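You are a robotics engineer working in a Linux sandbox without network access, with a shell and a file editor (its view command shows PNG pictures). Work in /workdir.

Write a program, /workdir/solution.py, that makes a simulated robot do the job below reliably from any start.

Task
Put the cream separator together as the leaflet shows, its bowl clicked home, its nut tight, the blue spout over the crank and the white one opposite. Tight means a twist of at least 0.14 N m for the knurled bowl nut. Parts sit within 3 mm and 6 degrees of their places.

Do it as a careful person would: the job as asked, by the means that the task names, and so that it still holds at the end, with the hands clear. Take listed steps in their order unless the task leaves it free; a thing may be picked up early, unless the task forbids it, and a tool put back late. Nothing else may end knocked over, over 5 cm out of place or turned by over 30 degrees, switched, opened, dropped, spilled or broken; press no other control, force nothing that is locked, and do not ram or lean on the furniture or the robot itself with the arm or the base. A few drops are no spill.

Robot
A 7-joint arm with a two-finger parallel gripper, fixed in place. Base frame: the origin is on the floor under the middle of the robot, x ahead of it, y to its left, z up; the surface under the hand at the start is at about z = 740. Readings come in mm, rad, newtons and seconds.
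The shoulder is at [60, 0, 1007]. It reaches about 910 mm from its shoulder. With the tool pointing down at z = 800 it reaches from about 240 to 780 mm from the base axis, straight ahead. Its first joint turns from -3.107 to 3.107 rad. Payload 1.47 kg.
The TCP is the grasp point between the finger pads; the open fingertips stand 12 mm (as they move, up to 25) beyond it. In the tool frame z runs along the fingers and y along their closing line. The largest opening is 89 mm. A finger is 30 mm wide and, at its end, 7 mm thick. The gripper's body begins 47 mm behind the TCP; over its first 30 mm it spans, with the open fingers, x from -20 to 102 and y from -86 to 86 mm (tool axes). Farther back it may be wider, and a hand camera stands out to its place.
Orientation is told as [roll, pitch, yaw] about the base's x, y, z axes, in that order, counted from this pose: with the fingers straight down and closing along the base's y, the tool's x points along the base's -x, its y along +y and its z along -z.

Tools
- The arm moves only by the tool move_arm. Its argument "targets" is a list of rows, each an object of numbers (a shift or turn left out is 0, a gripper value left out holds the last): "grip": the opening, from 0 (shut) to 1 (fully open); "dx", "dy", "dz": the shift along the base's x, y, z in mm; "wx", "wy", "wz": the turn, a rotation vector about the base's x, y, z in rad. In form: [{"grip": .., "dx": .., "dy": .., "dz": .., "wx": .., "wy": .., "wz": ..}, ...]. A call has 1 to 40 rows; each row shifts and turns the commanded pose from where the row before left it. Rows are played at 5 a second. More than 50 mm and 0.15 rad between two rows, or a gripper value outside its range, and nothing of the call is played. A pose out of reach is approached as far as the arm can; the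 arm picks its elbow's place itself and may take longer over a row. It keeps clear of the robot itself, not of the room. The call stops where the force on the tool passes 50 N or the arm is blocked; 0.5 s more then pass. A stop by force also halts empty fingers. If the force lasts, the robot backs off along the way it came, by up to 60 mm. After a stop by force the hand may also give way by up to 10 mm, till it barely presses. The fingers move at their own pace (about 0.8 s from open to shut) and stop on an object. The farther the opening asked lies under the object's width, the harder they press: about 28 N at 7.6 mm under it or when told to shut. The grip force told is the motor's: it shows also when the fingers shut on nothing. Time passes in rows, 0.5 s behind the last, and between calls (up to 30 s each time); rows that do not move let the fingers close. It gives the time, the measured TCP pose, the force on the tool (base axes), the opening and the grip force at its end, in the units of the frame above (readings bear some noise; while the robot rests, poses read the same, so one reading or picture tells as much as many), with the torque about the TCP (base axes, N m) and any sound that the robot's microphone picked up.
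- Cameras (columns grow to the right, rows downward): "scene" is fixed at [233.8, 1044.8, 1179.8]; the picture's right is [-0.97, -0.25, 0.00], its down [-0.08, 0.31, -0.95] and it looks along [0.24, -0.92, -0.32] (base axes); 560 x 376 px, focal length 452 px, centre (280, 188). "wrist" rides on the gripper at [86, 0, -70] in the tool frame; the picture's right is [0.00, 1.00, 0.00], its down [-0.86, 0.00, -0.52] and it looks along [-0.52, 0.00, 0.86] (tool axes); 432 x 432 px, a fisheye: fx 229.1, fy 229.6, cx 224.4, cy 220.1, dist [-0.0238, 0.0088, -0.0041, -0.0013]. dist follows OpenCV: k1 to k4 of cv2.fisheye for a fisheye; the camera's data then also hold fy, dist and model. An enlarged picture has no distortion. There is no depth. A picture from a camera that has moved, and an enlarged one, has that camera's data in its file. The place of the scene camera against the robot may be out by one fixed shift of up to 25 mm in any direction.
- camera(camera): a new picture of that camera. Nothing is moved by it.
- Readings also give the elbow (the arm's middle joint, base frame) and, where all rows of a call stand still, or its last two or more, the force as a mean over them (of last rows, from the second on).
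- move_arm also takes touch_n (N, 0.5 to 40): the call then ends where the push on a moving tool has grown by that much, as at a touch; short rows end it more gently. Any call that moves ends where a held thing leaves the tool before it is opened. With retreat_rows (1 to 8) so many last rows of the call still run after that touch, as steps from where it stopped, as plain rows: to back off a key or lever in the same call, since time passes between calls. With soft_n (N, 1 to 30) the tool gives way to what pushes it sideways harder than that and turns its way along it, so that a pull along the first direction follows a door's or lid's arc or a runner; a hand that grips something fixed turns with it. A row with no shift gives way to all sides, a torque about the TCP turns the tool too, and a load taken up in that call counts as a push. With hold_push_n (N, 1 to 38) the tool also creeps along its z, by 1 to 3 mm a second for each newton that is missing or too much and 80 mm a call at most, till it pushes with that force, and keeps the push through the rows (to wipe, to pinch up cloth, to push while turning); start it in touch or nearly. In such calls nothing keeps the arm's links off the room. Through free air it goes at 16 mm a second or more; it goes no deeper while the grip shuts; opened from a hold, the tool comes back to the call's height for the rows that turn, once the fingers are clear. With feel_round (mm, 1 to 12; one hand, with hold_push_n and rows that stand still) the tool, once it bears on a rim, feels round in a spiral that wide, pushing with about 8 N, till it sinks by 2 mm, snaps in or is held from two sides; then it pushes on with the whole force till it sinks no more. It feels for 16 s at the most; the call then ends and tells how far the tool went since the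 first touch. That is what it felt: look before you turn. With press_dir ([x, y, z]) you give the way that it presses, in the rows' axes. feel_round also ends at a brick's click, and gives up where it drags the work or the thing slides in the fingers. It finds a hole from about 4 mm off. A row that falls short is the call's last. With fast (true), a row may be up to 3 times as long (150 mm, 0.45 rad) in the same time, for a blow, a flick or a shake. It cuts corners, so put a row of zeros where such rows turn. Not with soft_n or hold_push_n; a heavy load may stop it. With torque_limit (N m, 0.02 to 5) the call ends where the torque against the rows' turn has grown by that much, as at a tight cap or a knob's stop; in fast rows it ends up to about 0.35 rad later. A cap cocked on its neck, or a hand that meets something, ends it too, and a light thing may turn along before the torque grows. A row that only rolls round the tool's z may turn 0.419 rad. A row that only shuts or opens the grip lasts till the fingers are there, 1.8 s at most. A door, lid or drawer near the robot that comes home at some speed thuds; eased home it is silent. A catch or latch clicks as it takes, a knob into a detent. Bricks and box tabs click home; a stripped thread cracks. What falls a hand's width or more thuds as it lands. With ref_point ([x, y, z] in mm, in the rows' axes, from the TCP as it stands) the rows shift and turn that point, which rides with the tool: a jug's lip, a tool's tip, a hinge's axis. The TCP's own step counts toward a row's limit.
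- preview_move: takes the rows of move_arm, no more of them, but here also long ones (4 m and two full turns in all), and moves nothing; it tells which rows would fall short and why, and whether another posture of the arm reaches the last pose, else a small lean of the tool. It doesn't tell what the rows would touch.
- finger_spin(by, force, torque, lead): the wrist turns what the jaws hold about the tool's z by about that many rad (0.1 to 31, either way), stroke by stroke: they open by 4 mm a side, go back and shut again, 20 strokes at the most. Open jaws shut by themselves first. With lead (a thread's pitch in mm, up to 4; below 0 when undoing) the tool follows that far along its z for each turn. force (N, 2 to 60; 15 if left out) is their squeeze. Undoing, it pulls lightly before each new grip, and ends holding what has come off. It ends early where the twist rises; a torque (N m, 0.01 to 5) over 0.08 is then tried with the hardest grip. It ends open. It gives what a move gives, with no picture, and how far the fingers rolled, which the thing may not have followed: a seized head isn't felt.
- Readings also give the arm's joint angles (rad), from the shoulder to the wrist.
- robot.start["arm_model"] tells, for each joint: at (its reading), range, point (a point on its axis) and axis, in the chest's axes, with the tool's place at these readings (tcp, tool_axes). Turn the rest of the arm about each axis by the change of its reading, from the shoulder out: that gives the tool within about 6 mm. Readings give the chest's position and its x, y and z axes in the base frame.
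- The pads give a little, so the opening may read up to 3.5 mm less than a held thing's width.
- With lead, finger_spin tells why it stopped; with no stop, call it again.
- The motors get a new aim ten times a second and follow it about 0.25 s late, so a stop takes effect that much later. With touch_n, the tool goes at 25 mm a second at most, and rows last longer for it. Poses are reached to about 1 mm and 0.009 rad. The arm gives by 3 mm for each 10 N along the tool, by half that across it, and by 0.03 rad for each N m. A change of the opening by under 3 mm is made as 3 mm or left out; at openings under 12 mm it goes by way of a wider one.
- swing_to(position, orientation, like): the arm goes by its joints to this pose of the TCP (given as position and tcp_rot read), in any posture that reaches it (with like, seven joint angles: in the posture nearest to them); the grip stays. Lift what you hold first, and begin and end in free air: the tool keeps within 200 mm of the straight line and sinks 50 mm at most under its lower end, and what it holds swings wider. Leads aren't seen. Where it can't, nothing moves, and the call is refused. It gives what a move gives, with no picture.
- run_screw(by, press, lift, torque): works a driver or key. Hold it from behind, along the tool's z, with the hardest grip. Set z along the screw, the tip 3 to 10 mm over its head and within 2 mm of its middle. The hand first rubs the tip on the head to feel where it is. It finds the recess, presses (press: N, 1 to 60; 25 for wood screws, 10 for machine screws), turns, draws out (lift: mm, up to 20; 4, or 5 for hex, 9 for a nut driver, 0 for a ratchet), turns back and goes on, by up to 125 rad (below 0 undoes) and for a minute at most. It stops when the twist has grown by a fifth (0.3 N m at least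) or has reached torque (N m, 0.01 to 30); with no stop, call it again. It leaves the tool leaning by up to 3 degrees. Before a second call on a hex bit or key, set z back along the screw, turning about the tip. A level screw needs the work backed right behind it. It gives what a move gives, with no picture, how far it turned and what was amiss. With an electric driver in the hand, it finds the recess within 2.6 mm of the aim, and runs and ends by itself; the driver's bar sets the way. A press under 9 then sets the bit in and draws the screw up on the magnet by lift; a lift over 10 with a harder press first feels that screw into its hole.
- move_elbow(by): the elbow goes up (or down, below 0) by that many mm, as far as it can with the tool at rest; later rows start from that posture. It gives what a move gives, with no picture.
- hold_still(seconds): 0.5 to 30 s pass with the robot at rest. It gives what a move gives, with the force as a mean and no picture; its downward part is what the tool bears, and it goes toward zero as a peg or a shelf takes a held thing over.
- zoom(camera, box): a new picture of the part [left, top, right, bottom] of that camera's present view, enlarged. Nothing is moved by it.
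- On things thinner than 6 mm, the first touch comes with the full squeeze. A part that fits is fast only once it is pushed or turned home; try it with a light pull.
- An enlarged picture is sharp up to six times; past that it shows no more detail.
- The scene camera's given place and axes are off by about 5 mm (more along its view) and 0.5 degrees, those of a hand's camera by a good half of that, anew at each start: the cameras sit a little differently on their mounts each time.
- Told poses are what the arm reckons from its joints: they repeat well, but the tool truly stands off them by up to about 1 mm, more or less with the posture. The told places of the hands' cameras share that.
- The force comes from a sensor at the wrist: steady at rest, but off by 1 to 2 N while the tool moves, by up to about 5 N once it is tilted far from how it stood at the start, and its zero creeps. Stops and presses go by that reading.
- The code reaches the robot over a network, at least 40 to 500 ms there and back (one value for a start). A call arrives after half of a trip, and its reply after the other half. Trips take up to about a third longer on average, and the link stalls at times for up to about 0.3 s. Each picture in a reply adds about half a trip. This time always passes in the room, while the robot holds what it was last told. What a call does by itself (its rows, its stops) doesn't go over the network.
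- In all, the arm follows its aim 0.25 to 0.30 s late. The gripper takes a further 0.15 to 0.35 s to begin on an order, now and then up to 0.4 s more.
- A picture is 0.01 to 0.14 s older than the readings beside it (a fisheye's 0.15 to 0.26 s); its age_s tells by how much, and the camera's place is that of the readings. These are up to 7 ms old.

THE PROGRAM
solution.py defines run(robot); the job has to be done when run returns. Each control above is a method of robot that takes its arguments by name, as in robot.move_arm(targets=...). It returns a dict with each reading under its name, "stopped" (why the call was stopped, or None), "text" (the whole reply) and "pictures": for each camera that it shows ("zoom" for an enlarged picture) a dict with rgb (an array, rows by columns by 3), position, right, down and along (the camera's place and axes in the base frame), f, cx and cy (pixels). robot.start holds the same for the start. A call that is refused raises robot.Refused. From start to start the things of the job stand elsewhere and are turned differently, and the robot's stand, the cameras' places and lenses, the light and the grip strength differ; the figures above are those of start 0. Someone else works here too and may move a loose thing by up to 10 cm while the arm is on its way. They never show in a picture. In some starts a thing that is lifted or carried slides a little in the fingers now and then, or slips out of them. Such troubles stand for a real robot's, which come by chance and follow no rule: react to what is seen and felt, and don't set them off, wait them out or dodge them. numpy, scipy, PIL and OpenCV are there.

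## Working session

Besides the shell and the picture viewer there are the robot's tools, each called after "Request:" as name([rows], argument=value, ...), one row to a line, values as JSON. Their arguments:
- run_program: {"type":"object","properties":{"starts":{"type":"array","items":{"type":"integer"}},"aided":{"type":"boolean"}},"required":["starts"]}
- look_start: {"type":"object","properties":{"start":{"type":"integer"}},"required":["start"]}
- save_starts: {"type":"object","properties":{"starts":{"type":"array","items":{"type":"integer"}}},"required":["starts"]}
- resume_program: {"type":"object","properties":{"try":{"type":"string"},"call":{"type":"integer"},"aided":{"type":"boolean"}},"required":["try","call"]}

Start 0 reads:
time: 0.0
position: [418.4, -279.1, 1160.6]
tcp_rot: [0.0, -0.002, 0.0]
ft_force: [0.0, 0.0, 0.0]
torque: [0.0, 0.0, 0.0]
finger_gap: 88.8
grasp_force: 0.1
joint angles: [-0.223, -0.035, -0.426, 1.518, -0.014, 1.653, 2.491]
elbow: [92.0, -30.0, 1301.1]
chest position: [0.0, -0.1, 1007.0]
chest axes: [[1.0, -0.0002, 0.0], [0.0002, 1.0, 0.0], [0.0, 0.0, 1.0]]
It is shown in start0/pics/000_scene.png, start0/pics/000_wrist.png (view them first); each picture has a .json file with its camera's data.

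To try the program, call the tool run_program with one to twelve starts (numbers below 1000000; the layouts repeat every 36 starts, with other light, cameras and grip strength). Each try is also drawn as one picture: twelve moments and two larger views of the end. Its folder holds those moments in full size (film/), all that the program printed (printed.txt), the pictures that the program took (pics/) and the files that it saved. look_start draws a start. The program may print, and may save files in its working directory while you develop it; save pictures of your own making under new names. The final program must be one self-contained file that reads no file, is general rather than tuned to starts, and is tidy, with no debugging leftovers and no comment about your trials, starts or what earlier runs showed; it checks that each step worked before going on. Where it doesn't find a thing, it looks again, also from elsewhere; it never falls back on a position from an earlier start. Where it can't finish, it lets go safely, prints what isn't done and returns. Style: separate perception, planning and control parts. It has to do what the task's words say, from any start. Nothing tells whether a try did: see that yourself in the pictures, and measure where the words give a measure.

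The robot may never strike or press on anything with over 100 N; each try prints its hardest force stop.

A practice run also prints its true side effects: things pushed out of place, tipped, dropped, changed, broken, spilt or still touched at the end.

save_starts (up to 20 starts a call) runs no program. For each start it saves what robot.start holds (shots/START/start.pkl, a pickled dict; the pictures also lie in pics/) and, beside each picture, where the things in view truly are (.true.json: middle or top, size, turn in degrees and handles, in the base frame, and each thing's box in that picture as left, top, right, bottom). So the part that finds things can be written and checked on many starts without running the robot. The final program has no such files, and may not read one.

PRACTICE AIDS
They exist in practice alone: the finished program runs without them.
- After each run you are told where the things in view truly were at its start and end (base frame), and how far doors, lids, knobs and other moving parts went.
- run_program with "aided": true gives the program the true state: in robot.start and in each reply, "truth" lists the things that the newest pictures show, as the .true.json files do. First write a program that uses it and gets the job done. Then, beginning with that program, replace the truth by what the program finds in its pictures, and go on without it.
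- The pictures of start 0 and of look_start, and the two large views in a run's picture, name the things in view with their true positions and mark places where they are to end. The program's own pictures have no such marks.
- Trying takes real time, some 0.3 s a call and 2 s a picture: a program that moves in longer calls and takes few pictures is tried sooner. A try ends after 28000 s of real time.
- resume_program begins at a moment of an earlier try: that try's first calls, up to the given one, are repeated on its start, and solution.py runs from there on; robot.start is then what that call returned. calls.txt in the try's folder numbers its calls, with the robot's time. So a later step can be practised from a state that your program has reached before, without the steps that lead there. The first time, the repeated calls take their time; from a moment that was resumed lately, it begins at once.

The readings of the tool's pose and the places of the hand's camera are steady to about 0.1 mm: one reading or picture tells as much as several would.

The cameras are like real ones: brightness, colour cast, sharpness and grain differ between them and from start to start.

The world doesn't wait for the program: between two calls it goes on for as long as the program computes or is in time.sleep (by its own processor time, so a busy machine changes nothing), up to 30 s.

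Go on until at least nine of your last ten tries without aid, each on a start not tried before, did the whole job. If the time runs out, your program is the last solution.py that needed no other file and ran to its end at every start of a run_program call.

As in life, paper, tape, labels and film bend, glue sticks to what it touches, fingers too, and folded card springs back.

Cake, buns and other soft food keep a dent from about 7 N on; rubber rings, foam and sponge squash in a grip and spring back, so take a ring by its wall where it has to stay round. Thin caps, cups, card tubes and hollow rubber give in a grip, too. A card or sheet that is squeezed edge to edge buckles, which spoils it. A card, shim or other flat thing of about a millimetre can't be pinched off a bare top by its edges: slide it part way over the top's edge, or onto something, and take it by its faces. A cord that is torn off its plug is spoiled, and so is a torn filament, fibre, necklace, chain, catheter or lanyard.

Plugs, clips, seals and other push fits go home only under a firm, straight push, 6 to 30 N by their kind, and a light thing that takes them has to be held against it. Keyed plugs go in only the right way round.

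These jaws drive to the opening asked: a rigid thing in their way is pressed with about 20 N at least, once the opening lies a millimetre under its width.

```bash
cd /workdir; ls -laR . | head -50; cat start0/pics/*.json; nproc; free -g; python3 -c "import cv2, numpy, scipy; print(cv2.__version__, numpy.__version__, scipy.__version__)"; python3 --version
```

```text
.:
total 16
drwxr-xr-x  4 agent agent 4096 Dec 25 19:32 .
drwxr-xr-x 22 root  root  4096 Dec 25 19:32 ..
drwxr-xr-x  2 agent agent 4096 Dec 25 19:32 pics
drwxr-xr-x  3 agent agent 4096 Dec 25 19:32 start0

./pics:
total 8
drwxr-xr-x 2 agent agent 4096 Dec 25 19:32 .
drwxr-xr-x 4 agent agent 4096 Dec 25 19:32 ..

./start0:
total 12
drwxr-xr-x 3 agent agent 4096 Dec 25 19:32 .
drwxr-xr-x 4 agent agent 4096 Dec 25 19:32 ..
drwxr-xr-x 2 agent agent 4096 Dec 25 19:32 pics

./start0/pics:
total 592
drwxr-xr-x 2 agent agent   4096 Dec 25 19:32 .
drwxr-xr-x 3 agent agent   4096 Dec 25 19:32 ..
-rw-r--r-- 1 agent agent    195 Jan  1  1970 000_scene.json
-rw-r--r-- 1 agent agent 304536 Jan  1  1970 000_scene.png
-rw-r--r-- 1 agent agent    271 Jan  1  1970 000_wrist.json
-rw-r--r-- 1 agent agent 279577 Jan  1  1970 000_wrist.png
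{"position": [233.8, 1044.8, 1179.8], "right": [-0.968, -0.251, 0.0], "down": [-0.081, 0.3124, -0.9465], "along": [0.2376, -0.9162, -0.3227], "f": 451.8, "cx": 280.0, "cy": 188.0, "age_s": 0.029}{"position": [331.4, -281.3, 1230.7], "right": [0.0013, 1.0, 0.0017], "down": [0.8555, -0.002, 0.5178], "along": [0.5178, 0.0007, -0.8555], "f": 229.1, "cx": 224.4, "cy": 220.1, "fy": 229.6, "dist": [-0.0238, 0.0088, -0.0041, -0.0013], "model": "fisheye", "age_s": 0.189}2
               total        used        free      shared  buff/cache   available
Mem:               3           0           3           0           0           3
Swap:              0           0           0
4.12.0 2.3.5 1.16.1
Python 3.13.15
```

View /workdir/start0/pics/000_scene.png

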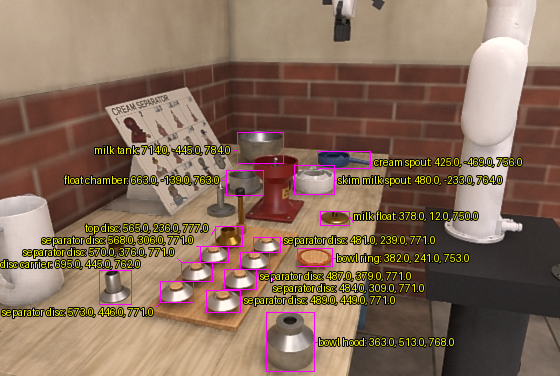

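View /workdir/start0/pics/000_wrist.png

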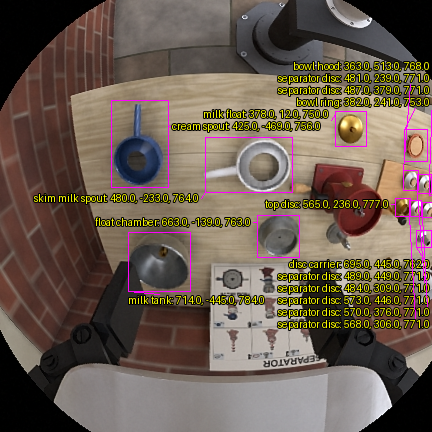

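Request:
save_starts(starts=[0,1,2,3,4,5,6,7,8,9,10,11,12,13,14,15,16,17,18,19])

```text
shots/0: start.pkl, pics/000_scene.true.json, pics/000_wrist.true.json
shots/1: start.pkl, pics/000_scene.true.json, pics/000_wrist.true.json
shots/2: start.pkl, pics/000_scene.true.json, pics/000_wrist.true.json
shots/3: start.pkl, pics/000_scene.true.json, pics/000_wrist.true.json
shots/4: start.pkl, pics/000_scene.true.json, pics/000_wrist.true.json
shots/5: start.pkl, pics/000_scene.true.json, pics/000_wrist.true.json
shots/6: start.pkl, pics/000_scene.true.json, pics/000_wrist.true.json
shots/7: start.pkl, pics/000_scene.true.json, pics/000_wrist.true.json
shots/8: start.pkl, pics/000_scene.true.json, pics/000_wrist.true.json
shots/9: start.pkl, pics/000_scene.true.json, pics/000_wrist.true.json
shots/10: start.pkl, pics/000_scene.true.json, pics/000_wrist.true.json
shots/11: start.pkl, pics/000_scene.true.json, pics/000_wrist.true.json
shots/12: start.pkl, pics/000_scene.true.json, pics/000_wrist.true.json
shots/13: start.pkl, pics/000_scene.true.json, pics/000_wrist.true.json
shots/14: start.pkl, pics/000_scene.true.json, pics/000_wrist.true.json
shots/15: start.pkl, pics/000_scene.true.json, pics/000_wrist.true.json
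shots/16: start.pkl, pics/000_scene.true.json, pics/000_wrist.true.json
shots/17: start.pkl, pics/000_scene.true.json, pics/000_wrist.true.json
shots/18: start.pkl, pics/000_scene.true.json, pics/000_wrist.true.json
shots/19: start.pkl, pics/000_scene.true.json, pics/000_wrist.true.json
```

```bash
cd /workdir; ls -R shots | head -30; cat shots/0/pics/*scene*.true.json; echo; python3 -c "
import pickle
d=pickle.load(open('shots/0/start.pkl','rb'))
for k,v in d.items():
    if k!='pictures': print(k, v)
"
```

```text
shots:
0
1
10
11
12
13
14
15
16
17
18
19
2
3
4
5
6
7
8
9

shots/0:
pics
start.pkl

shots/0/pics:
000_scene.json
000_scene.png
000_scene.true.json
{"time_s": 0.0, "things": [{"name": "bowl ring", "centre": [382.0, 241.0, 753.0], "size": [70.0, 70.0, 3.0], "yaw": -85.0, "tilt": 0, "foot_top_z": [752.0, 755.0], "box": [297, 248, 332, 266]}, {"name": "disc carrier", "centre": [695.0, 445.0, 762.0], "size": [52.0, 52.0, 44.0], "yaw": 166.0, "tilt": 0, "foot_top_z": [740.0, 784.0], "box": [99, 270, 131, 304]}, {"name": "separator disc", "centre": [489.0, 449.0, 771.0], "size": [55.0, 55.0, 12.0], "yaw": -92.0, "tilt": 0, "foot_top_z": [765.0, 777.0], "box": [206, 290, 240, 312]}, {"name": "separator disc", "centre": [487.0, 379.0, 771.0], "size": [55.0, 55.0, 12.0], "yaw": -92.0, "tilt": 0, "foot_top_z": [765.0, 777.0], "box": [224, 269, 256, 289]}, {"name": "separator disc", "centre": [484.0, 309.0, 771.0], "size": [55.0, 55.0, 12.0], "yaw": -92.0, "tilt": 0, "foot_top_z": [765.0, 777.0], "box": [240, 252, 269, 269]}, {"name": "separator disc", "centre": [481.0, 239.0, 771.0], "size": [55.0, 55.0, 12.0], "yaw": -92.0, "tilt": 0, "foot_top_z": [765.0, 777.0], "box": [253, 237, 280, 252]}, {"name": "separator disc", "centre": [573.0, 446.0, 771.0], "size": [55.0,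 55.0, 12.0], "yaw": -92.0, "tilt": 0, "foot_top_z": [765.0, 777.0], "box": [160, 281, 193, 302]}, {"name": "separator disc", "centre": [570.0, 376.0, 771.0], "size": [55.0, 55.0, 12.0], "yaw": -92.0, "tilt": 0, "foot_top_z": [765.0, 777.0], "box": [181, 262, 212, 281]}, {"name": "separator disc", "centre": [568.0, 306.0, 771.0], "size": [55.0, 55.0, 12.0], "yaw": -92.0, "tilt": 0, "foot_top_z": [765.0, 777.0], "box": [200, 246, 228, 262]}, {"name": "top disc", "centre": [565.0, 236.0, 777.0], "size": [55.0, 55.0, 25.0], "yaw": -92.0, "tilt": 0, "foot_top_z": [765.0, 790.0], "box": [215, 226, 242, 246]}, {"name": "bowl hood", "centre": [363.0, 513.0, 768.0], "size": [69.0, 69.0, 57.0], "yaw": -34.0, "tilt": 0, "foot_top_z": [740.0, 797.0], "box": [266, 312, 314, 371]}, {"name": "skim milk spout", "centre": [480.0, -233.0, 764.0], "size": [181.0, 112.0, 48.0], "yaw": 102.0, "tilt": 0, "foot_top_z": [740.0, 788.0], "box": [294, 165, 334, 194]}, {"name": "cream spout", "centre": [425.0, -469.0, 756.0], "size": [181.0, 112.0, 33.0], "yaw": 175.0, "tilt": 0, "foot_top_z": [740.0, 773.0], "box": [317, 151, 370, 168]}, {"name": "float chamber", "centre": [663.0, -139.0, 763.0], "size": [112.0, 112.0, 47.0], "yaw": -8.0, "tilt": 0, "foot_top_z": [740.0, 787.0], "box": [226, 170, 263, 195]}, {"name": "milk float", "centre": [378.0, 12.0, 750.0], "size": [70.0, 70.0, 21.0], "yaw": 79.0, "tilt": 0, "foot_top_z": [740.0, 761.0], "box": [320, 211, 349, 225]}, {"name": "milk tank", "centre": [714.0, -445.0, 784.0], "size": [158.0, 158.0, 88.0], "yaw": 153.0, "tilt": 0, "foot_top_z": [740.0, 828.0], "box": [237, 132, 283, 163]}]}
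stopped None
text time: 0.0
position: [418.4, -279.1, 1160.6]
tcp_rot: [0.0, -0.002, 0.0]
ft_force: [0.0, 0.0, 0.0]
torque: [0.0, 0.0, 0.0]
finger_gap: 88.8
grasp_force: 0.1
joint angles: [-0.223, -0.035, -0.426, 1.518, -0.014, 1.653, 2.491]
elbow: [92.0, -30.0, 1301.1]
chest position: [0.0, -0.1, 1007.0]
chest axes: [[1.0, -0.0002, 0.0], [0.0002, 1.0, 0.0], [0.0, 0.0, 1.0]]
time 0.0
position [418.4, -279.1, 1160.6]
tcp_rot [0.0, -0.002, 0.0]
ft_force [0.0, 0.0, 0.0]
torque [0.0, 0.0, 0.0]
finger_gap 88.8
grasp_force 0.1
joint angles [-0.223, -0.035, -0.426, 1.518, -0.014, 1.653, 2.491]
elbow [92.0, -30.0, 1301.1]
chest position [0.0, -0.1, 1007.0]
chest axes [[1.0, -0.0002, 0.0], [0.0002, 1.0, 0.0], [0.0, 0.0, 1.0]]
arm_model {'at': [-0.22375, -0.03456, -0.42551, 1.51879, -0.01361, 1.6537, 2.49093], 'range': [[-3.05433, 3.05433], [-2.02458, 2.05949], [-3.05433, 3.05433], [-0.05236, 3.15905], [-3.05433, 3.05433], [-1.65806, 3.10669], [-3.05433, 3.05433]], 'point': [[60.0, 0.0, 0.0], [60.0, 0.0, 0.0], [50.1, 2.2, 292.8], [91.9, -29.5, 294.5], [357.8, -233.1, 400.3], [357.8, -233.1, 400.3], [418.3, -279.1, 303.3]], 'axis': [[0.0, 0.0, 1.0], [0.2219, 0.9751, 0.0], [-0.0337, 0.0077, 0.9994], [0.6044, 0.7966, 0.0143], [0.7931, -0.6033, 0.0834], [0.6054, 0.796, 0.0007], [0.001, 0.0002, -1.0]], 'slides': [False, False, False, False, False, False, False], 'tcp': [418.5, -279.0, 153.5], 'tool_axes': [[-1.0, -0.0005, -0.001], [-0.0005, 1.0, 0.0002], [0.001, 0.0002, -1.0]]}
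```

```bash
cd /workdir; cat > solution.py <<'E'
def run(robot):
    print(robot.start.get('truth'))
    r=robot.zoom(camera='scene', box=[100,80,240,200])
    print(r['text'])
    r=robot.zoom(camera='scene', box=[190,120,380,250])
    r=robot.zoom(camera='scene', box=[90,210,350,376])
    r=robot.zoom(camera='wrist', box=[200,250,340,390])
    r=robot.zoom(camera='wrist', box=[290,140,410,260])
    r=robot.camera(camera='wrist')
    print(r.keys())
E
python3 - <<'E'
from PIL import Image
ims=[Image.open(f'/workdir/shots/{i}/pics/000_scene.png') for i in range(12)]
W,H=ims[0].size
M=Image.new('RGB',(W*3,H*4))
for i,im in enumerate(ims): M.paste(im,((i%3)*W,(i//3)*H))
M.save('/tmp/m.png')
ims=[Image.open(f'/workdir/shots/{i}/pics/000_wrist.png') for i in range(12)]
W,H=ims[0].size
M=Image.new('RGB',(W*4,H*3))
for i,im in enumerate(ims): M.paste(im,((i%4)*W,(i//4)*H))
M.save('/tmp/m2.png')
E
```

```text
(no output)
```

Request:
run_program(starts=[0], aided=true)

```text
start 0: the program ran to its end; ended at 4 s after 6 calls; force stops 0; side effects: none; picture: runs/002_start0/film.png
truly, at the start (base frame, mm): bowl ring middle [382.0, 241.0, 753.0], turned -85.0 degrees; disc carrier middle [695.0, 445.0, 762.0], turned 166.0 degrees; separator disc middle [489.0, 449.0, 771.0], turned -92.0 degrees; separator disc middle [487.0, 379.0, 771.0], turned -92.0 degrees; separator disc middle [484.0, 309.0, 771.0], turned -92.0 degrees; separator disc middle [481.0, 239.0, 771.0], turned -92.0 degrees; separator disc middle [573.0, 446.0, 771.0], turned -92.0 degrees; separator disc middle [570.0, 376.0, 771.0], turned -92.0 degrees; separator disc middle [568.0, 306.0, 771.0], turned -92.0 degrees; top disc middle [565.0, 236.0, 777.0], turned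 -92.0 degrees; bowl hood middle [363.0, 513.0, 768.0], turned -34.0 degrees; skim milk spout middle [480.0, -233.0, 764.0], turned 102.0 degrees; cream spout middle [425.0, -469.0, 756.0], turned 175.0 degrees; float chamber middle [663.0, -139.0, 763.0], turned -8.0 degrees; milk float middle [378.0, 12.0, 750.0], turned 79.0 degrees; milk tank middle [714.0, -445.0, 784.0], turned 153.0 degrees
truly, at the end (base frame, mm): bowl ring middle [382.0, 241.0, 753.0], turned -85.0 degrees; disc carrier middle [695.0, 445.0, 762.0], turned 166.0 degrees; separator disc middle [489.0, 449.0, 771.0], turned -92.0 degrees; separator disc middle [487.0, 379.0, 771.0], turned -92.0 degrees; separator disc middle [484.0, 309.0, 771.0], turned -92.0 degrees; separator disc middle [481.0, 239.0, 771.0], turned -92.0 degrees; separator disc middle [573.0, 446.0, 771.0], turned -92.0 degrees; separator disc middle [570.0, 376.0, 771.0], turned -92.0 degrees; separator disc middle [568.0, 306.0, 771.0], turned -92.0 degrees; top disc middle [565.0, 236.0, 777.0], turned -92.0 degrees; bowl hood middle [363.0, 513.0, 768.0], turned -34.0 degrees; skim milk spout middle [480.0, -233.0, 764.0], turned 102.0 degrees; cream spout middle [425.0, -469.0, 756.0], turned 175.0 degrees; float chamber middle [663.0, -139.0, 763.0], turned -8.0 degrees; milk float middle [378.0, 12.0, 750.0], turned 79.0 degrees; milk tank middle [714.0, -445.0, 784.0], turned 153.0 degrees
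[{'name': 'bowl ring', 'centre': [382.0, 241.0, 753.0], 'size': [70.0, 70.0, 3.0], 'yaw': -85.0, 'tilt': 0, 'foot_top_z': [752.0, 755.0]}, {'name': 'disc carrier', 'centre': [695.0, 445.0, 762.0], 'size': [52.0, 52.0, 44.0], 'yaw': 166.0, 'tilt': 0, 'foot_top_z': [740.0, 784.0]}, {'name': 'separator disc', 'centre': [489.0, 449.0, 771.0], 'size': [55.0, 55.0, 12.0], 'yaw': -92.0, 'tilt': 0, 'foot_top_z': [765.0, 777.0]}, {'name': 'separator disc', 'centre': [487.0, 379.0, 771.0], 'size': [55.0, 55.0, 12.0], 'yaw': -92.0, 'tilt': 0, 'foot_top_z': [765.0, 777.0]}, {'name': 'separator disc', 'centre': [484.0, 309.0, 771.0], 'size': [55.0, 55.0, 12.0], 'yaw': -92.0, 'tilt': 0, 'foot_top_z': [765.0, 777.0]}, {'name': 'separator disc', 'centre': [481.0, 239.0, 771.0], 'size': [55.0, 55.0, 12.0], 'yaw': -92.0, 'tilt': 0, 'foot_top_z': [765.0, 777.0]}, {'name': 'separator disc', 'centre': [573.0, 446.0, 771.0], 'size': [55.0, 55.0, 12.0], 'yaw': -92.0, 'tilt': 0, 'foot_top_z': [765.0, 777.0]}, {'name': 'separator disc', 'centre': [570.0, 376.0, 771.0], 'size': [55.0, 55.0, 12.0], 'yaw': -92.0, 'tilt': 0, 'foot_top_z': [765.0, 777.0]}, {'name': 'separator disc', 'centre': [568.0, 306.0, 771.0], 'size': [55.0, 55.0, 12.0], 'yaw': -92.0, 'tilt': 0, 'foot_top_z': [765.0, 777.0]}, {'name': 'top disc', 'centre': [565.0, 236.0, 777.0], 'size': [55.0, 55.0, 25.0], 'yaw': -92.0, 'tilt': 0, 'foot_top_z': [765.0, 790.0]}, {'name': 'bowl hood', 'centre': [363.0, 513.0, 768.0], 'size': [69.0, 69.0, 57.0], 'yaw': -34.0, 'tilt': 0, 'foot_top_z': [740.0, 797.0]}, {'name': 'skim milk spout', 'centre': [480.0, -233.0, 764.0], 'size': [181.0, 112.0, 48.0], 'yaw': 102.0, 'tilt': 0, 'foot_top_z': [740.0, 788.0]}, {'name': 'cream spout', 'centre': [425.0, -469.0, 756.0], 'size': [181.0, 112.0, 33.0],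 'yaw': 175.0, 'tilt': 0, 'foot_top_z': [740.0, 773.0]}, {'name': 'float chamber', 'centre': [663.0, -139.0, 763.0], 'size': [112.0, 112.0, 47.0], 'yaw': -8.0, 'tilt': 0, 'foot_top_z': [740.0, 787.0]}, {'name': 'milk float', 'centre': [378.0, 12.0, 750.0], 'size': [70.0, 70.0, 21.0], 'yaw': 79.0, 'tilt': 0, 'foot_top_z': [740.0, 761.0]}, {'name': 'milk tank', 'centre': [714.0, -445.0, 784.0], 'size': [158.0, 158.0, 88.0], 'yaw': 153.0, 'tilt': 0, 'foot_top_z': [740.0, 828.0]}]
3.13 times; it has an f, cx and cy of its own
dict_keys(['stopped', 'text', 'taken', 'truth', 'pictures'])
```

View /tmp/m.png

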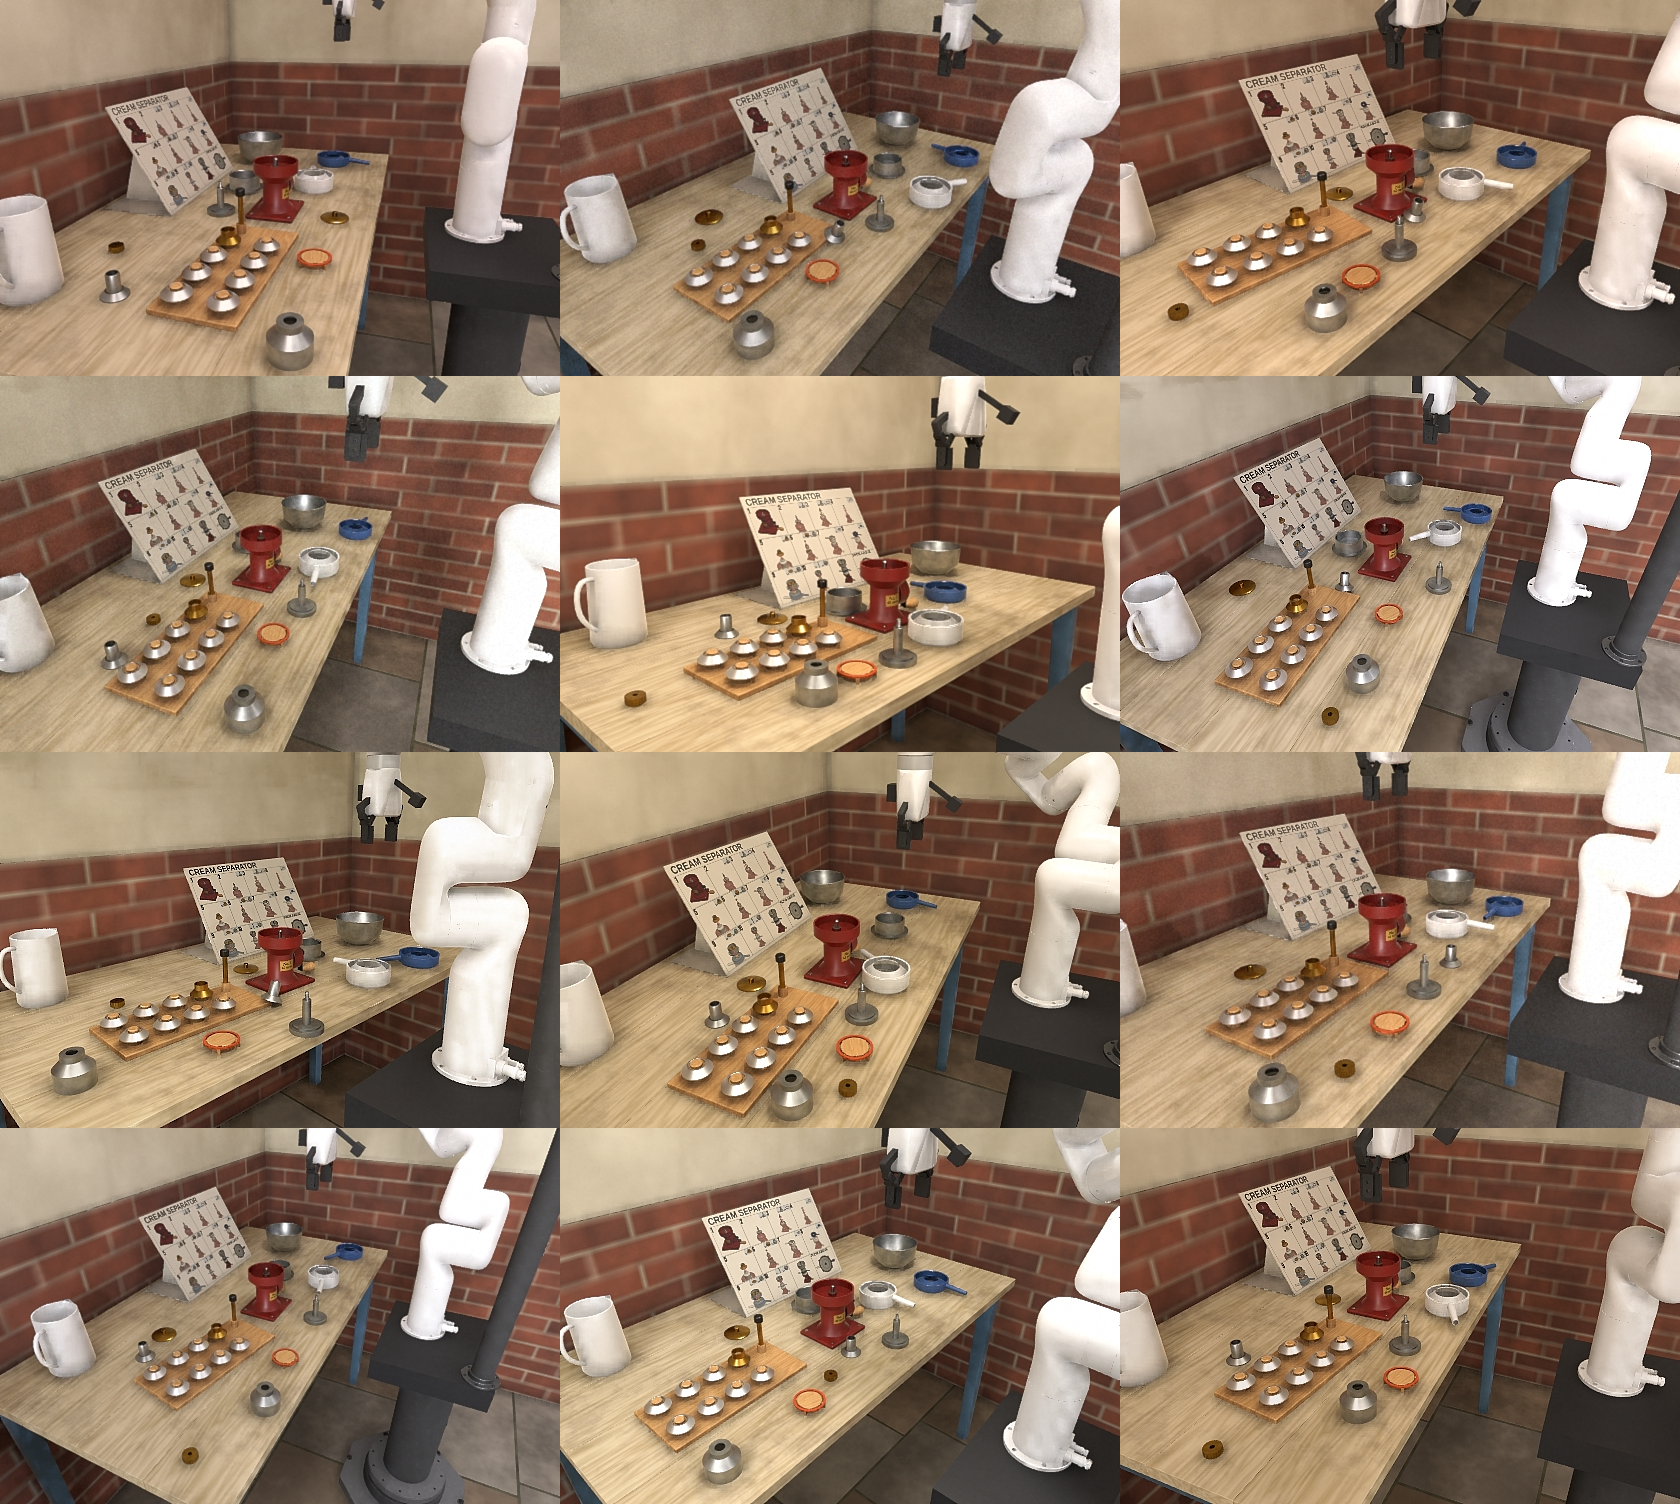

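View /tmp/m2.png

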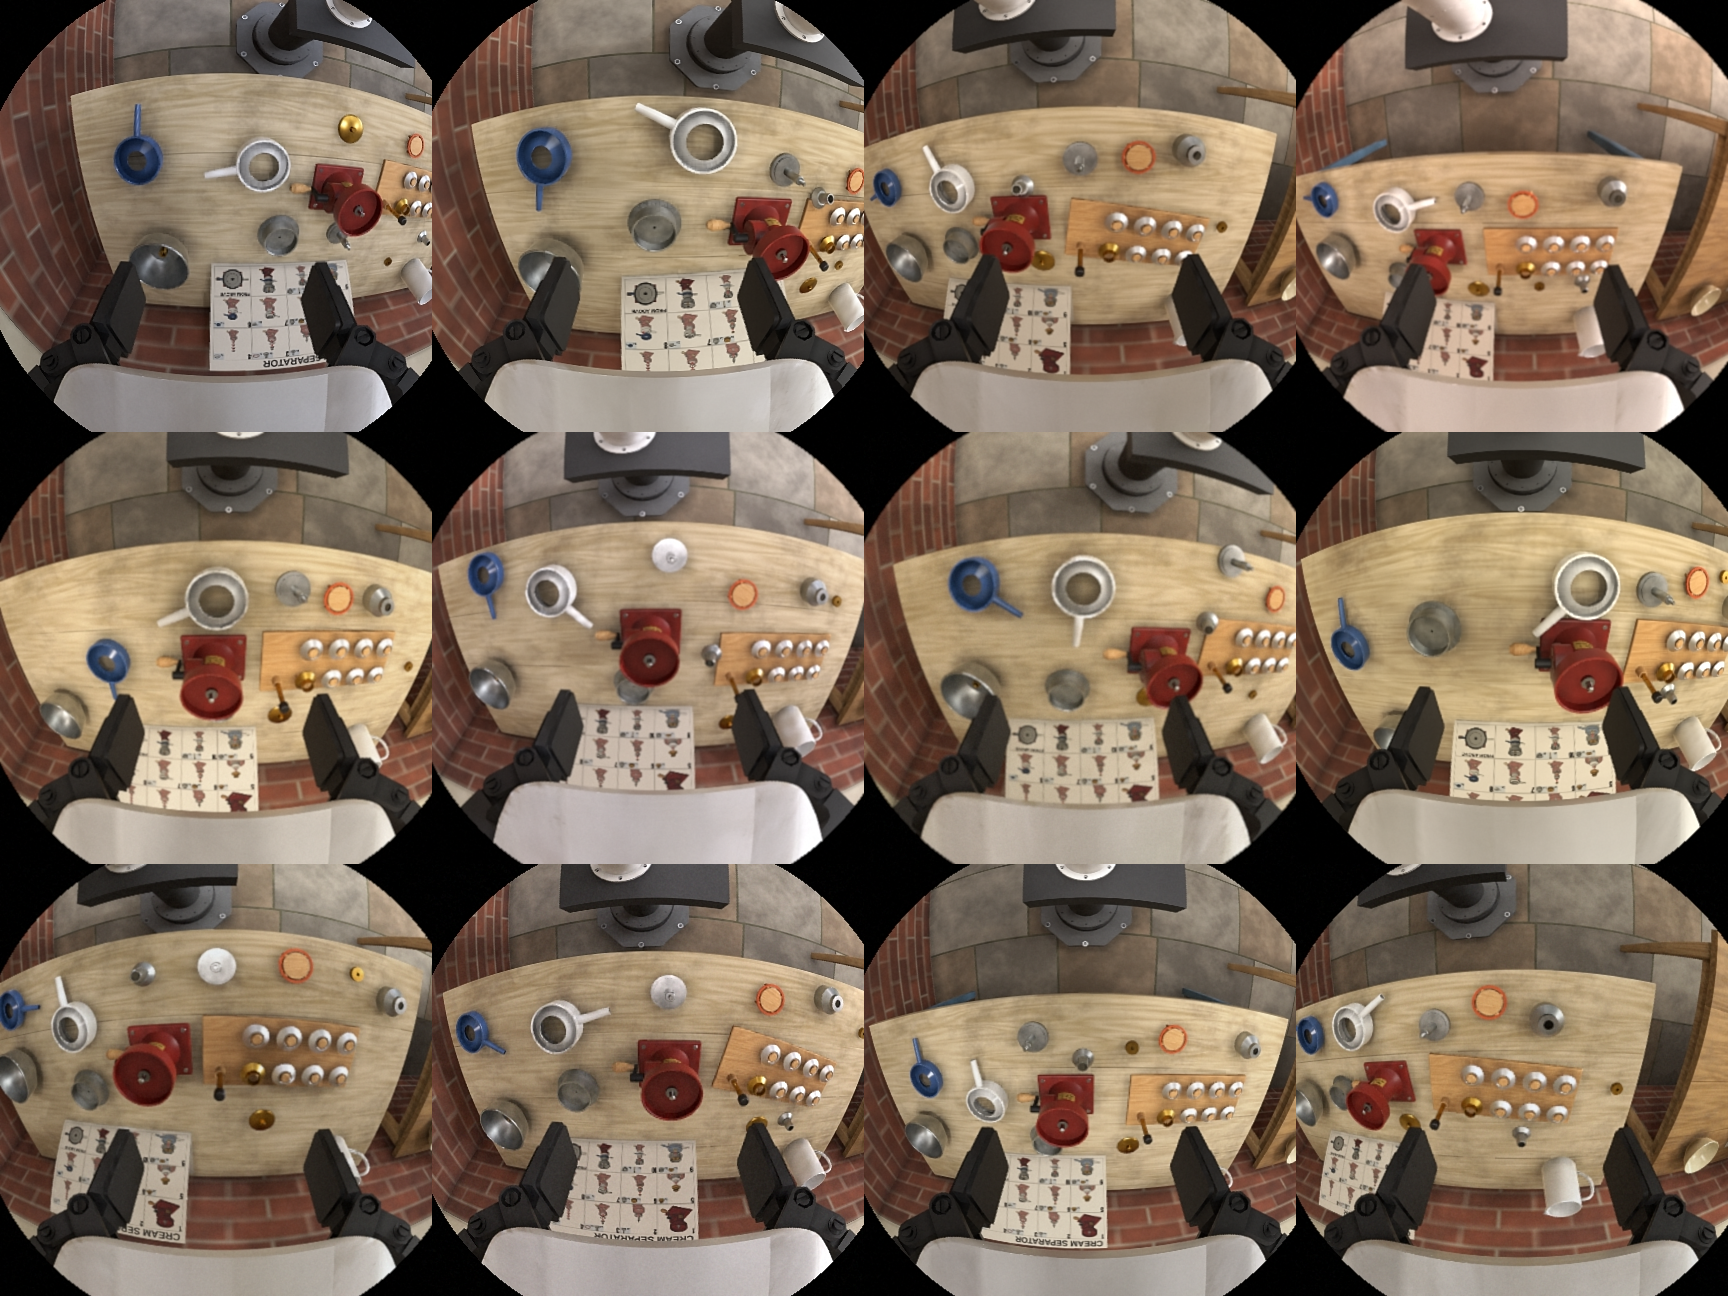

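```bash
cd /workdir; ls -R runs | head -60; cat runs/002_start0/calls.txt; cat runs/002_start0/pics/*zoom*.json; python3 - <<'E'
import json,glob
for i in range(20):
    names=set()
    for f in glob.glob(f'shots/{i}/pics/*.true.json'):
        for t in json.load(open(f))['things']: names.add(t['name'])
    print(i,sorted(names))
E
```

```text
runs:
002_start0

runs/002_start0:
calls.txt
film
film.png
pics
printed.txt
solution.py

runs/002_start0/film:
00_0s.png
01_0s.png
02_0s.png
03_0s.png
04_0s.png
05_0s.png
06_4s.png
07_4s.png
08_4s.png
09_4s.png
10_4s.png
11_4s.png

runs/002_start0/pics:
000_scene.json
000_scene.png
000_wrist.json
000_wrist.png
001_zoom.json
001_zoom.png
002_zoom.json
002_zoom.png
003_zoom.json
003_zoom.png
004_zoom.json
004_zoom.png
005_zoom.json
005_zoom.png
006_wrist.json
006_wrist.png
1 0.2 s zoom
2 0.8 s zoom
3 1.4 s zoom
4 2.0 s zoom
5 2.6 s zoom
6 3.2 s camera
{"position": [233.8, 1044.8, 1179.8], "right": [-0.968, -0.251, 0.0], "down": [-0.081, 0.3124, -0.9465], "along": [0.2376, -0.9162, -0.3227], "f": 1415.8, "cx": 624.7, "cy": 338.4, "age_s": 0.035}{"position": [233.8, 1044.8, 1179.8], "right": [-0.968, -0.251, 0.0], "down": [-0.081, 0.3124, -0.9465], "along": [0.2376, -0.9162, -0.3227], "f": 1306.9, "cx": 265.5, "cy": 196.7, "age_s": 0.048}{"position": [233.8, 1044.8, 1179.8], "right": [-0.968, -0.251, 0.0], "down": [-0.081, 0.3124, -0.9465], "along": [0.2376, -0.9162, -0.3227], "f": 973.2, "cx": 409.2, "cy": -28.9, "age_s": 0.024}{"position": [331.5, -281.2, 1230.7], "right": [0.0011, 1.0, 0.0017], "down": [0.8555, -0.0019, 0.5178], "along": [0.5178, 0.0008, -0.8555], "f": 462.9, "cx": 78.9, "cy": -61.1, "age_s": 0.194}{"position": [331.5, -281.2, 1230.7], "right": [0.0011, 1.0, 0.0017], "down": [0.8555, -0.0019, 0.5178], "along": [0.5178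, 0.0008, -0.8555], "f": 506.0, "cx": -149.8, "cy": 281.9, "age_s": 0.194}0 ['bowl hood', 'bowl ring', 'cream spout', 'disc carrier', 'float chamber', 'milk float', 'milk tank', 'separator disc', 'skim milk spout', 'top disc']
1 ['bowl hood', 'bowl ring', 'cream spout', 'disc carrier', 'float chamber', 'milk float', 'milk tank', 'separator disc', 'skim milk spout', 'top disc']
2 ['bowl hood', 'bowl ring', 'cream spout', 'disc carrier', 'float chamber', 'milk float', 'milk tank', 'separator disc', 'skim milk spout', 'top disc']
3 ['bowl hood', 'bowl ring', 'cream spout', 'disc carrier', 'float chamber', 'milk float', 'milk tank', 'separator disc', 'skim milk spout', 'top disc']
4 ['bowl hood', 'bowl ring', 'cream spout', 'disc carrier', 'float chamber', 'milk float', 'milk tank', 'separator disc', 'skim milk spout', 'top disc']
5 ['bowl hood', 'bowl ring', 'cream spout', 'disc carrier', 'float chamber', 'milk float', 'milk tank', 'separator disc', 'skim milk spout', 'top disc']
6 ['bowl hood', 'bowl ring', 'cream spout', 'disc carrier', 'float chamber', 'milk float', 'milk tank', 'separator disc', 'skim milk spout', 'top disc']
7 ['bowl hood', 'bowl ring', 'cream spout', 'disc carrier', 'float chamber', 'milk float', 'milk tank', 'separator disc', 'skim milk spout', 'top disc']
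8 ['bowl hood', 'bowl ring', 'cream spout', 'disc carrier', 'float chamber', 'milk float', 'milk tank', 'separator disc', 'skim milk spout', 'top disc']
9 ['bowl hood', 'bowl ring', 'cream spout', 'disc carrier', 'float chamber', 'milk float', 'milk tank', 'separator disc', 'skim milk spout', 'top disc']
10 ['bowl hood', 'bowl ring', 'cream spout', 'disc carrier', 'float chamber', 'milk float', 'milk tank', 'separator disc', 'skim milk spout', 'top disc']
11 ['bowl hood', 'bowl ring', 'cream spout', 'disc carrier', 'float chamber', 'milk float', 'milk tank', 'separator disc', 'skim milk spout', 'top disc']
12 ['bowl hood', 'bowl ring', 'cream spout', 'disc carrier', 'float chamber', 'milk float', 'milk tank', 'separator disc', 'skim milk spout', 'top disc']
13 ['bowl hood', 'bowl ring', 'cream spout', 'disc carrier', 'float chamber', 'milk float', 'milk tank', 'separator disc', 'skim milk spout', 'top disc']
14 ['bowl hood', 'bowl ring', 'cream spout', 'disc carrier', 'float chamber', 'milk float', 'milk tank', 'separator disc', 'skim milk spout', 'top disc']
15 ['bowl hood', 'bowl ring', 'cream spout', 'disc carrier', 'float chamber', 'milk float', 'milk tank', 'separator disc', 'skim milk spout', 'top disc']
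16 ['bowl hood', 'bowl ring', 'cream spout', 'disc carrier', 'float chamber', 'milk float', 'milk tank', 'separator disc', 'skim milk spout', 'top disc']
17 ['bowl hood', 'bowl ring', 'cream spout', 'disc carrier', 'float chamber', 'milk float', 'milk tank', 'separator disc', 'skim milk spout', 'top disc']
18 ['bowl hood', 'bowl ring', 'cream spout', 'disc carrier', 'float chamber', 'milk float', 'milk tank', 'separator disc', 'skim milk spout', 'top disc']
19 ['bowl hood', 'bowl ring', 'cream spout', 'disc carrier', 'float chamber', 'milk float', 'milk tank', 'separator disc', 'skim milk spout', 'top disc']
```

View /workdir/runs/002_start0/pics/001_zoom.png

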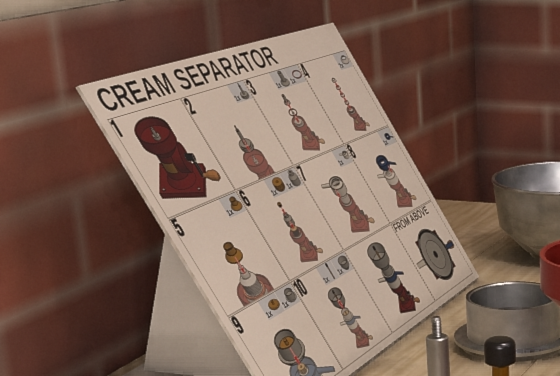

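View /workdir/runs/002_start0/pics/002_zoom.png

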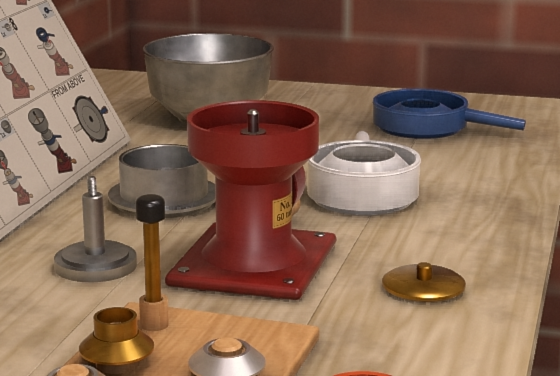

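View /workdir/runs/002_start0/film.png

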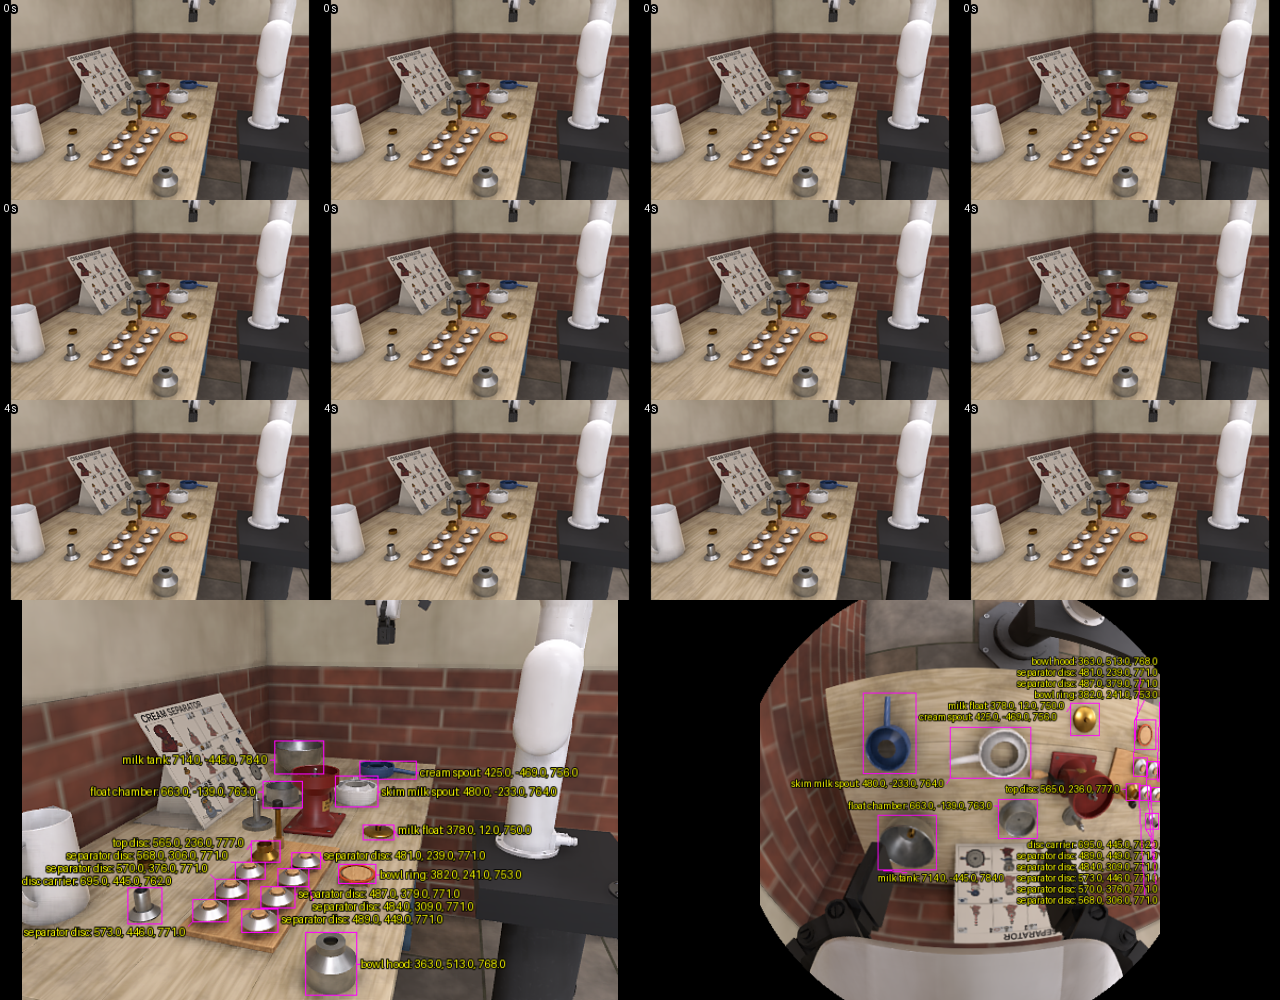

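```bash
mkdir -p /workdir/dev; cd /workdir; cat > dev/base.py <<'E'
import numpy as np, cv2, math, time, pickle
from scipy.spatial.transform import Rotation as Rot
R0=np.diag([-1.,1.,-1.])
def rot_of(rpy): return Rot.from_euler('xyz',rpy).as_matrix()@R0
class A:
    def __init__(s,robot):
        s.r=robot; s.up(robot.start)
    def up(s,r):
        s.last=r
        if 'position' in r:
            s.p=np.array(r['position'],float); s.R=rot_of(r['tcp_rot'])
        return r
    def go(s,p=None,rpy=None,grip=None,step=45,astep=0.14,hold=1,**kw):
        p=s.p if p is None else np.array(p,float)
        R=s.R if rpy is None else rot_of(rpy)
        d=p-s.p; w=Rot.from_matrix(R@s.R.T).as_rotvec()
        n=max(1,int(math.ceil(max(np.linalg.norm(d)/step,np.linalg.norm(w)/astep))))
        row=dict(dx=d[0]/n,dy=d[1]/n,dz=d[2]/n,wx=w[0]/n,wy=w[1]/n,wz=w[2]/n)
        row={k:float(v) for k,v in row.items()}
        if grip is not None: row['grip']=grip
        rows=[dict(row) for _ in range(n)]+[{'dx':0.}]*hold
        while rows:
            r=s.up(s.r.move_arm(targets=rows[:40],**kw)); rows=rows[40:]
        return r
    def proj(s,pic,P):
        P=np.atleast_2d(P)-np.array(pic['position'])
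        c=P@np.array([pic['right'],pic['down'],pic['along']]).T
        if pic.get('model')=='fisheye':
            r=np.hypot(c[:,0],c[:,1]); th=np.arctan2(r,c[:,2]); k=pic['dist']
            td=th*(1+k[0]*th**2+k[1]*th**4+k[2]*th**6+k[3]*th**8)
            return np.c_[pic['cx']+pic['f']*td*c[:,0]/r,pic['cy']+pic['fy']*td*c[:,1]/r]
        return np.c_[pic['cx']+pic['f']*c[:,0]/c[:,2],pic['cy']+pic['f']*c[:,1]/c[:,2]]
E
cat dev/base.py > solution.py; cat >> solution.py <<'E'
def run(robot):
    a=A(robot)
    r=a.go([480,0,1100],[0,0,0]); print(r['text']); print({k:v for k,v in r.items() if k not in('pictures','text','truth')}, list(r['pictures']))
    r=a.go([640,0,1030],[0,-0.45,0],grip=1); print(r['text'])
    robot.camera(camera='wrist')
    for y in (60,160,260):
        for x in (80,180,280):
            robot.zoom(camera='wrist',box=[x,y,x+110,y+110])
E
```

```text
(no output)
```

Request:
run_program(starts=[0])

```text
start 0: the program ran to its end; ended at 11 s after 12 calls; force stops 0; side effects: none; picture: runs/003_start0/film.png
truly, at the start (base frame, mm): bowl ring middle [382.0, 241.0, 753.0], turned -85.0 degrees; disc carrier middle [695.0, 445.0, 762.0], turned 166.0 degrees; separator disc middle [489.0, 449.0, 771.0], turned -92.0 degrees; separator disc middle [487.0, 379.0, 771.0], turned -92.0 degrees; separator disc middle [484.0, 309.0, 771.0], turned -92.0 degrees; separator disc middle [481.0, 239.0, 771.0], turned -92.0 degrees; separator disc middle [573.0, 446.0, 771.0], turned -92.0 degrees; separator disc middle [570.0, 376.0, 771.0], turned -92.0 degrees; separator disc middle [568.0, 306.0, 771.0], turned -92.0 degrees; top disc middle [565.0, 236.0, 777.0], turned -92.0 degrees; bowl hood middle [363.0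, 513.0, 768.0], turned -34.0 degrees; skim milk spout middle [480.0, -233.0, 764.0], turned 102.0 degrees; cream spout middle [425.0, -469.0, 756.0], turned 175.0 degrees; float chamber middle [663.0, -139.0, 763.0], turned -8.0 degrees; milk float middle [378.0, 12.0, 750.0], turned 79.0 degrees; milk tank middle [714.0, -445.0, 784.0], turned 153.0 degrees
truly, at the end (base frame, mm): bowl ring middle [382.0, 241.0, 753.0], turned -85.0 degrees; disc carrier middle [695.0, 445.0, 762.0], turned 166.0 degrees; separator disc middle [489.0, 449.0, 771.0], turned -92.0 degrees; separator disc middle [487.0, 379.0, 771.0], turned -92.0 degrees; separator disc middle [484.0, 309.0, 771.0], turned -92.0 degrees; separator disc middle [481.0, 239.0, 771.0], turned -92.0 degrees; separator disc middle [573.0, 446.0, 771.0], turned -92.0 degrees; separator disc middle [570.0, 376.0, 771.0], turned -92.0 degrees; separator disc middle [568.0, 306.0, 771.0], turned -92.0 degrees; top disc middle [565.0, 236.0, 777.0], turned -92.0 degrees; bowl hood middle [363.0, 513.0, 768.0], turned -34.0 degrees; skim milk spout middle [480.0, -233.0, 764.0], turned 102.0 degrees; cream spout middle [425.0, -469.0, 756.0], turned 175.0 degrees; float chamber middle [663.0, -139.0, 763.0], turned -8.0 degrees; milk float middle [378.0, 12.0, 750.0], turned 79.0 degrees; milk tank middle [714.0, -445.0, 784.0], turned 153.0 degrees
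time: 2.4
position: [480.1, 0.4, 1099.6]
tcp_rot: [0.0, 0.0, 0.0]
ft_force: [-0.1, -0.2, 0.0]
torque: [0.03, -0.01, 0.0]
finger_gap: 88.8
grasp_force: 0.1
joint angles: [-0.508, -0.216, 0.445, 1.866, 0.093, 1.473, 3.061]
elbow: [57.0, 27.9, 1303.0]
joints allow a turn about the tool's z of: [0.0, -6.109]
chest position: [0.0, -0.1, 1007.0]
chest axes: [[1.0, 0.0001, 0.0], [-0.0001, 1.0, 0.0], [0.0, 0.0, 1.0]]
{'stopped': None, 'time': 2.4, 'position': [480.1, 0.4, 1099.6], 'tcp_rot': [0.0, 0.0, 0.0], 'ft_force': [-0.1, -0.2, 0.0], 'torque': [0.03, -0.01, 0.0], 'finger_gap': 88.8, 'grasp_force': 0.1, 'joint angles': [-0.508, -0.216, 0.445, 1.866, 0.093, 1.473, 3.061], 'elbow': [57.0, 27.9, 1303.0], "joints allow a turn about the tool's z of": [0.0, -6.109], 'chest position': [0.0, -0.1, 1007.0], 'chest axes': [[1.0, 0.0001, 0.0], [-0.0001, 1.0, 0.0], [0.0, 0.0, 1.0]]} []
time: 4.5
position: [639.8, 0.2, 1030.0]
tcp_rot: [0.001, -0.445, 0.002]
ft_force: [0.2, 0.8, 0.1]
torque: [-0.11, 0.03, -0.06]
finger_gap: 88.8
grasp_force: 0.1
joint angles: [-1.834, -0.148, 1.785, 1.977, 0.243, 0.696, 2.974]
elbow: [123.9, 39.1, 1294.9]
joints allow a turn about the tool's z of: [0.524, -6.109]
chest position: [0.0, -0.1, 1007.0]
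chest axes: [[1.0, 0.0, 0.0], [0.0, 1.0, 0.0], [0.0, 0.0, 1.0]]
```

```bash
cd /workdir; ls runs/003_start0/pics; cat > dev/mont.py <<'E'
import sys
from PIL import Image, ImageDraw
def mont(files,out,cols=3,scale=1.0):
    ims=[Image.open(f).convert('RGB') for f in files]
    W=max(i.size[0] for i in ims);H=max(i.size[1] for i in ims)
    W=int(W*scale);H=int(H*scale)
    rows=(len(ims)+cols-1)//cols
    M=Image.new('RGB',(W*cols,H*rows))
    for i,(im,f) in enumerate(zip(ims,files)):
        im=im.resize((int(im.size[0]*scale),int(im.size[1]*scale)),Image.LANCZOS)
        ImageDraw.Draw(im).text((3,3),f.split('/')[-1],fill=(255,255,0))
        M.paste(im,((i%cols)*W,(i//cols)*H))
    M.save(out)
if __name__=='__main__':
    mont(sys.argv[4:],sys.argv[1],int(sys.argv[2]),float(sys.argv[3]))
E
python3 dev/mont.py /tmp/m.png 4 1 runs/003_start0/pics/*zoom.png runs/003_start0/pics/00[1-9]_wrist.png
```

```text
000_scene.json
000_scene.png
000_wrist.json
000_wrist.png
003_wrist.json
003_wrist.png
004_zoom.json
004_zoom.png
006_zoom.json
006_zoom.png
007_zoom.json
007_zoom.png
008_zoom.json
008_zoom.png
009_zoom.json
009_zoom.png
010_zoom.json
010_zoom.png
011_zoom.json
011_zoom.png
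012_zoom.json
012_zoom.png
013_zoom.json
013_zoom.png
```

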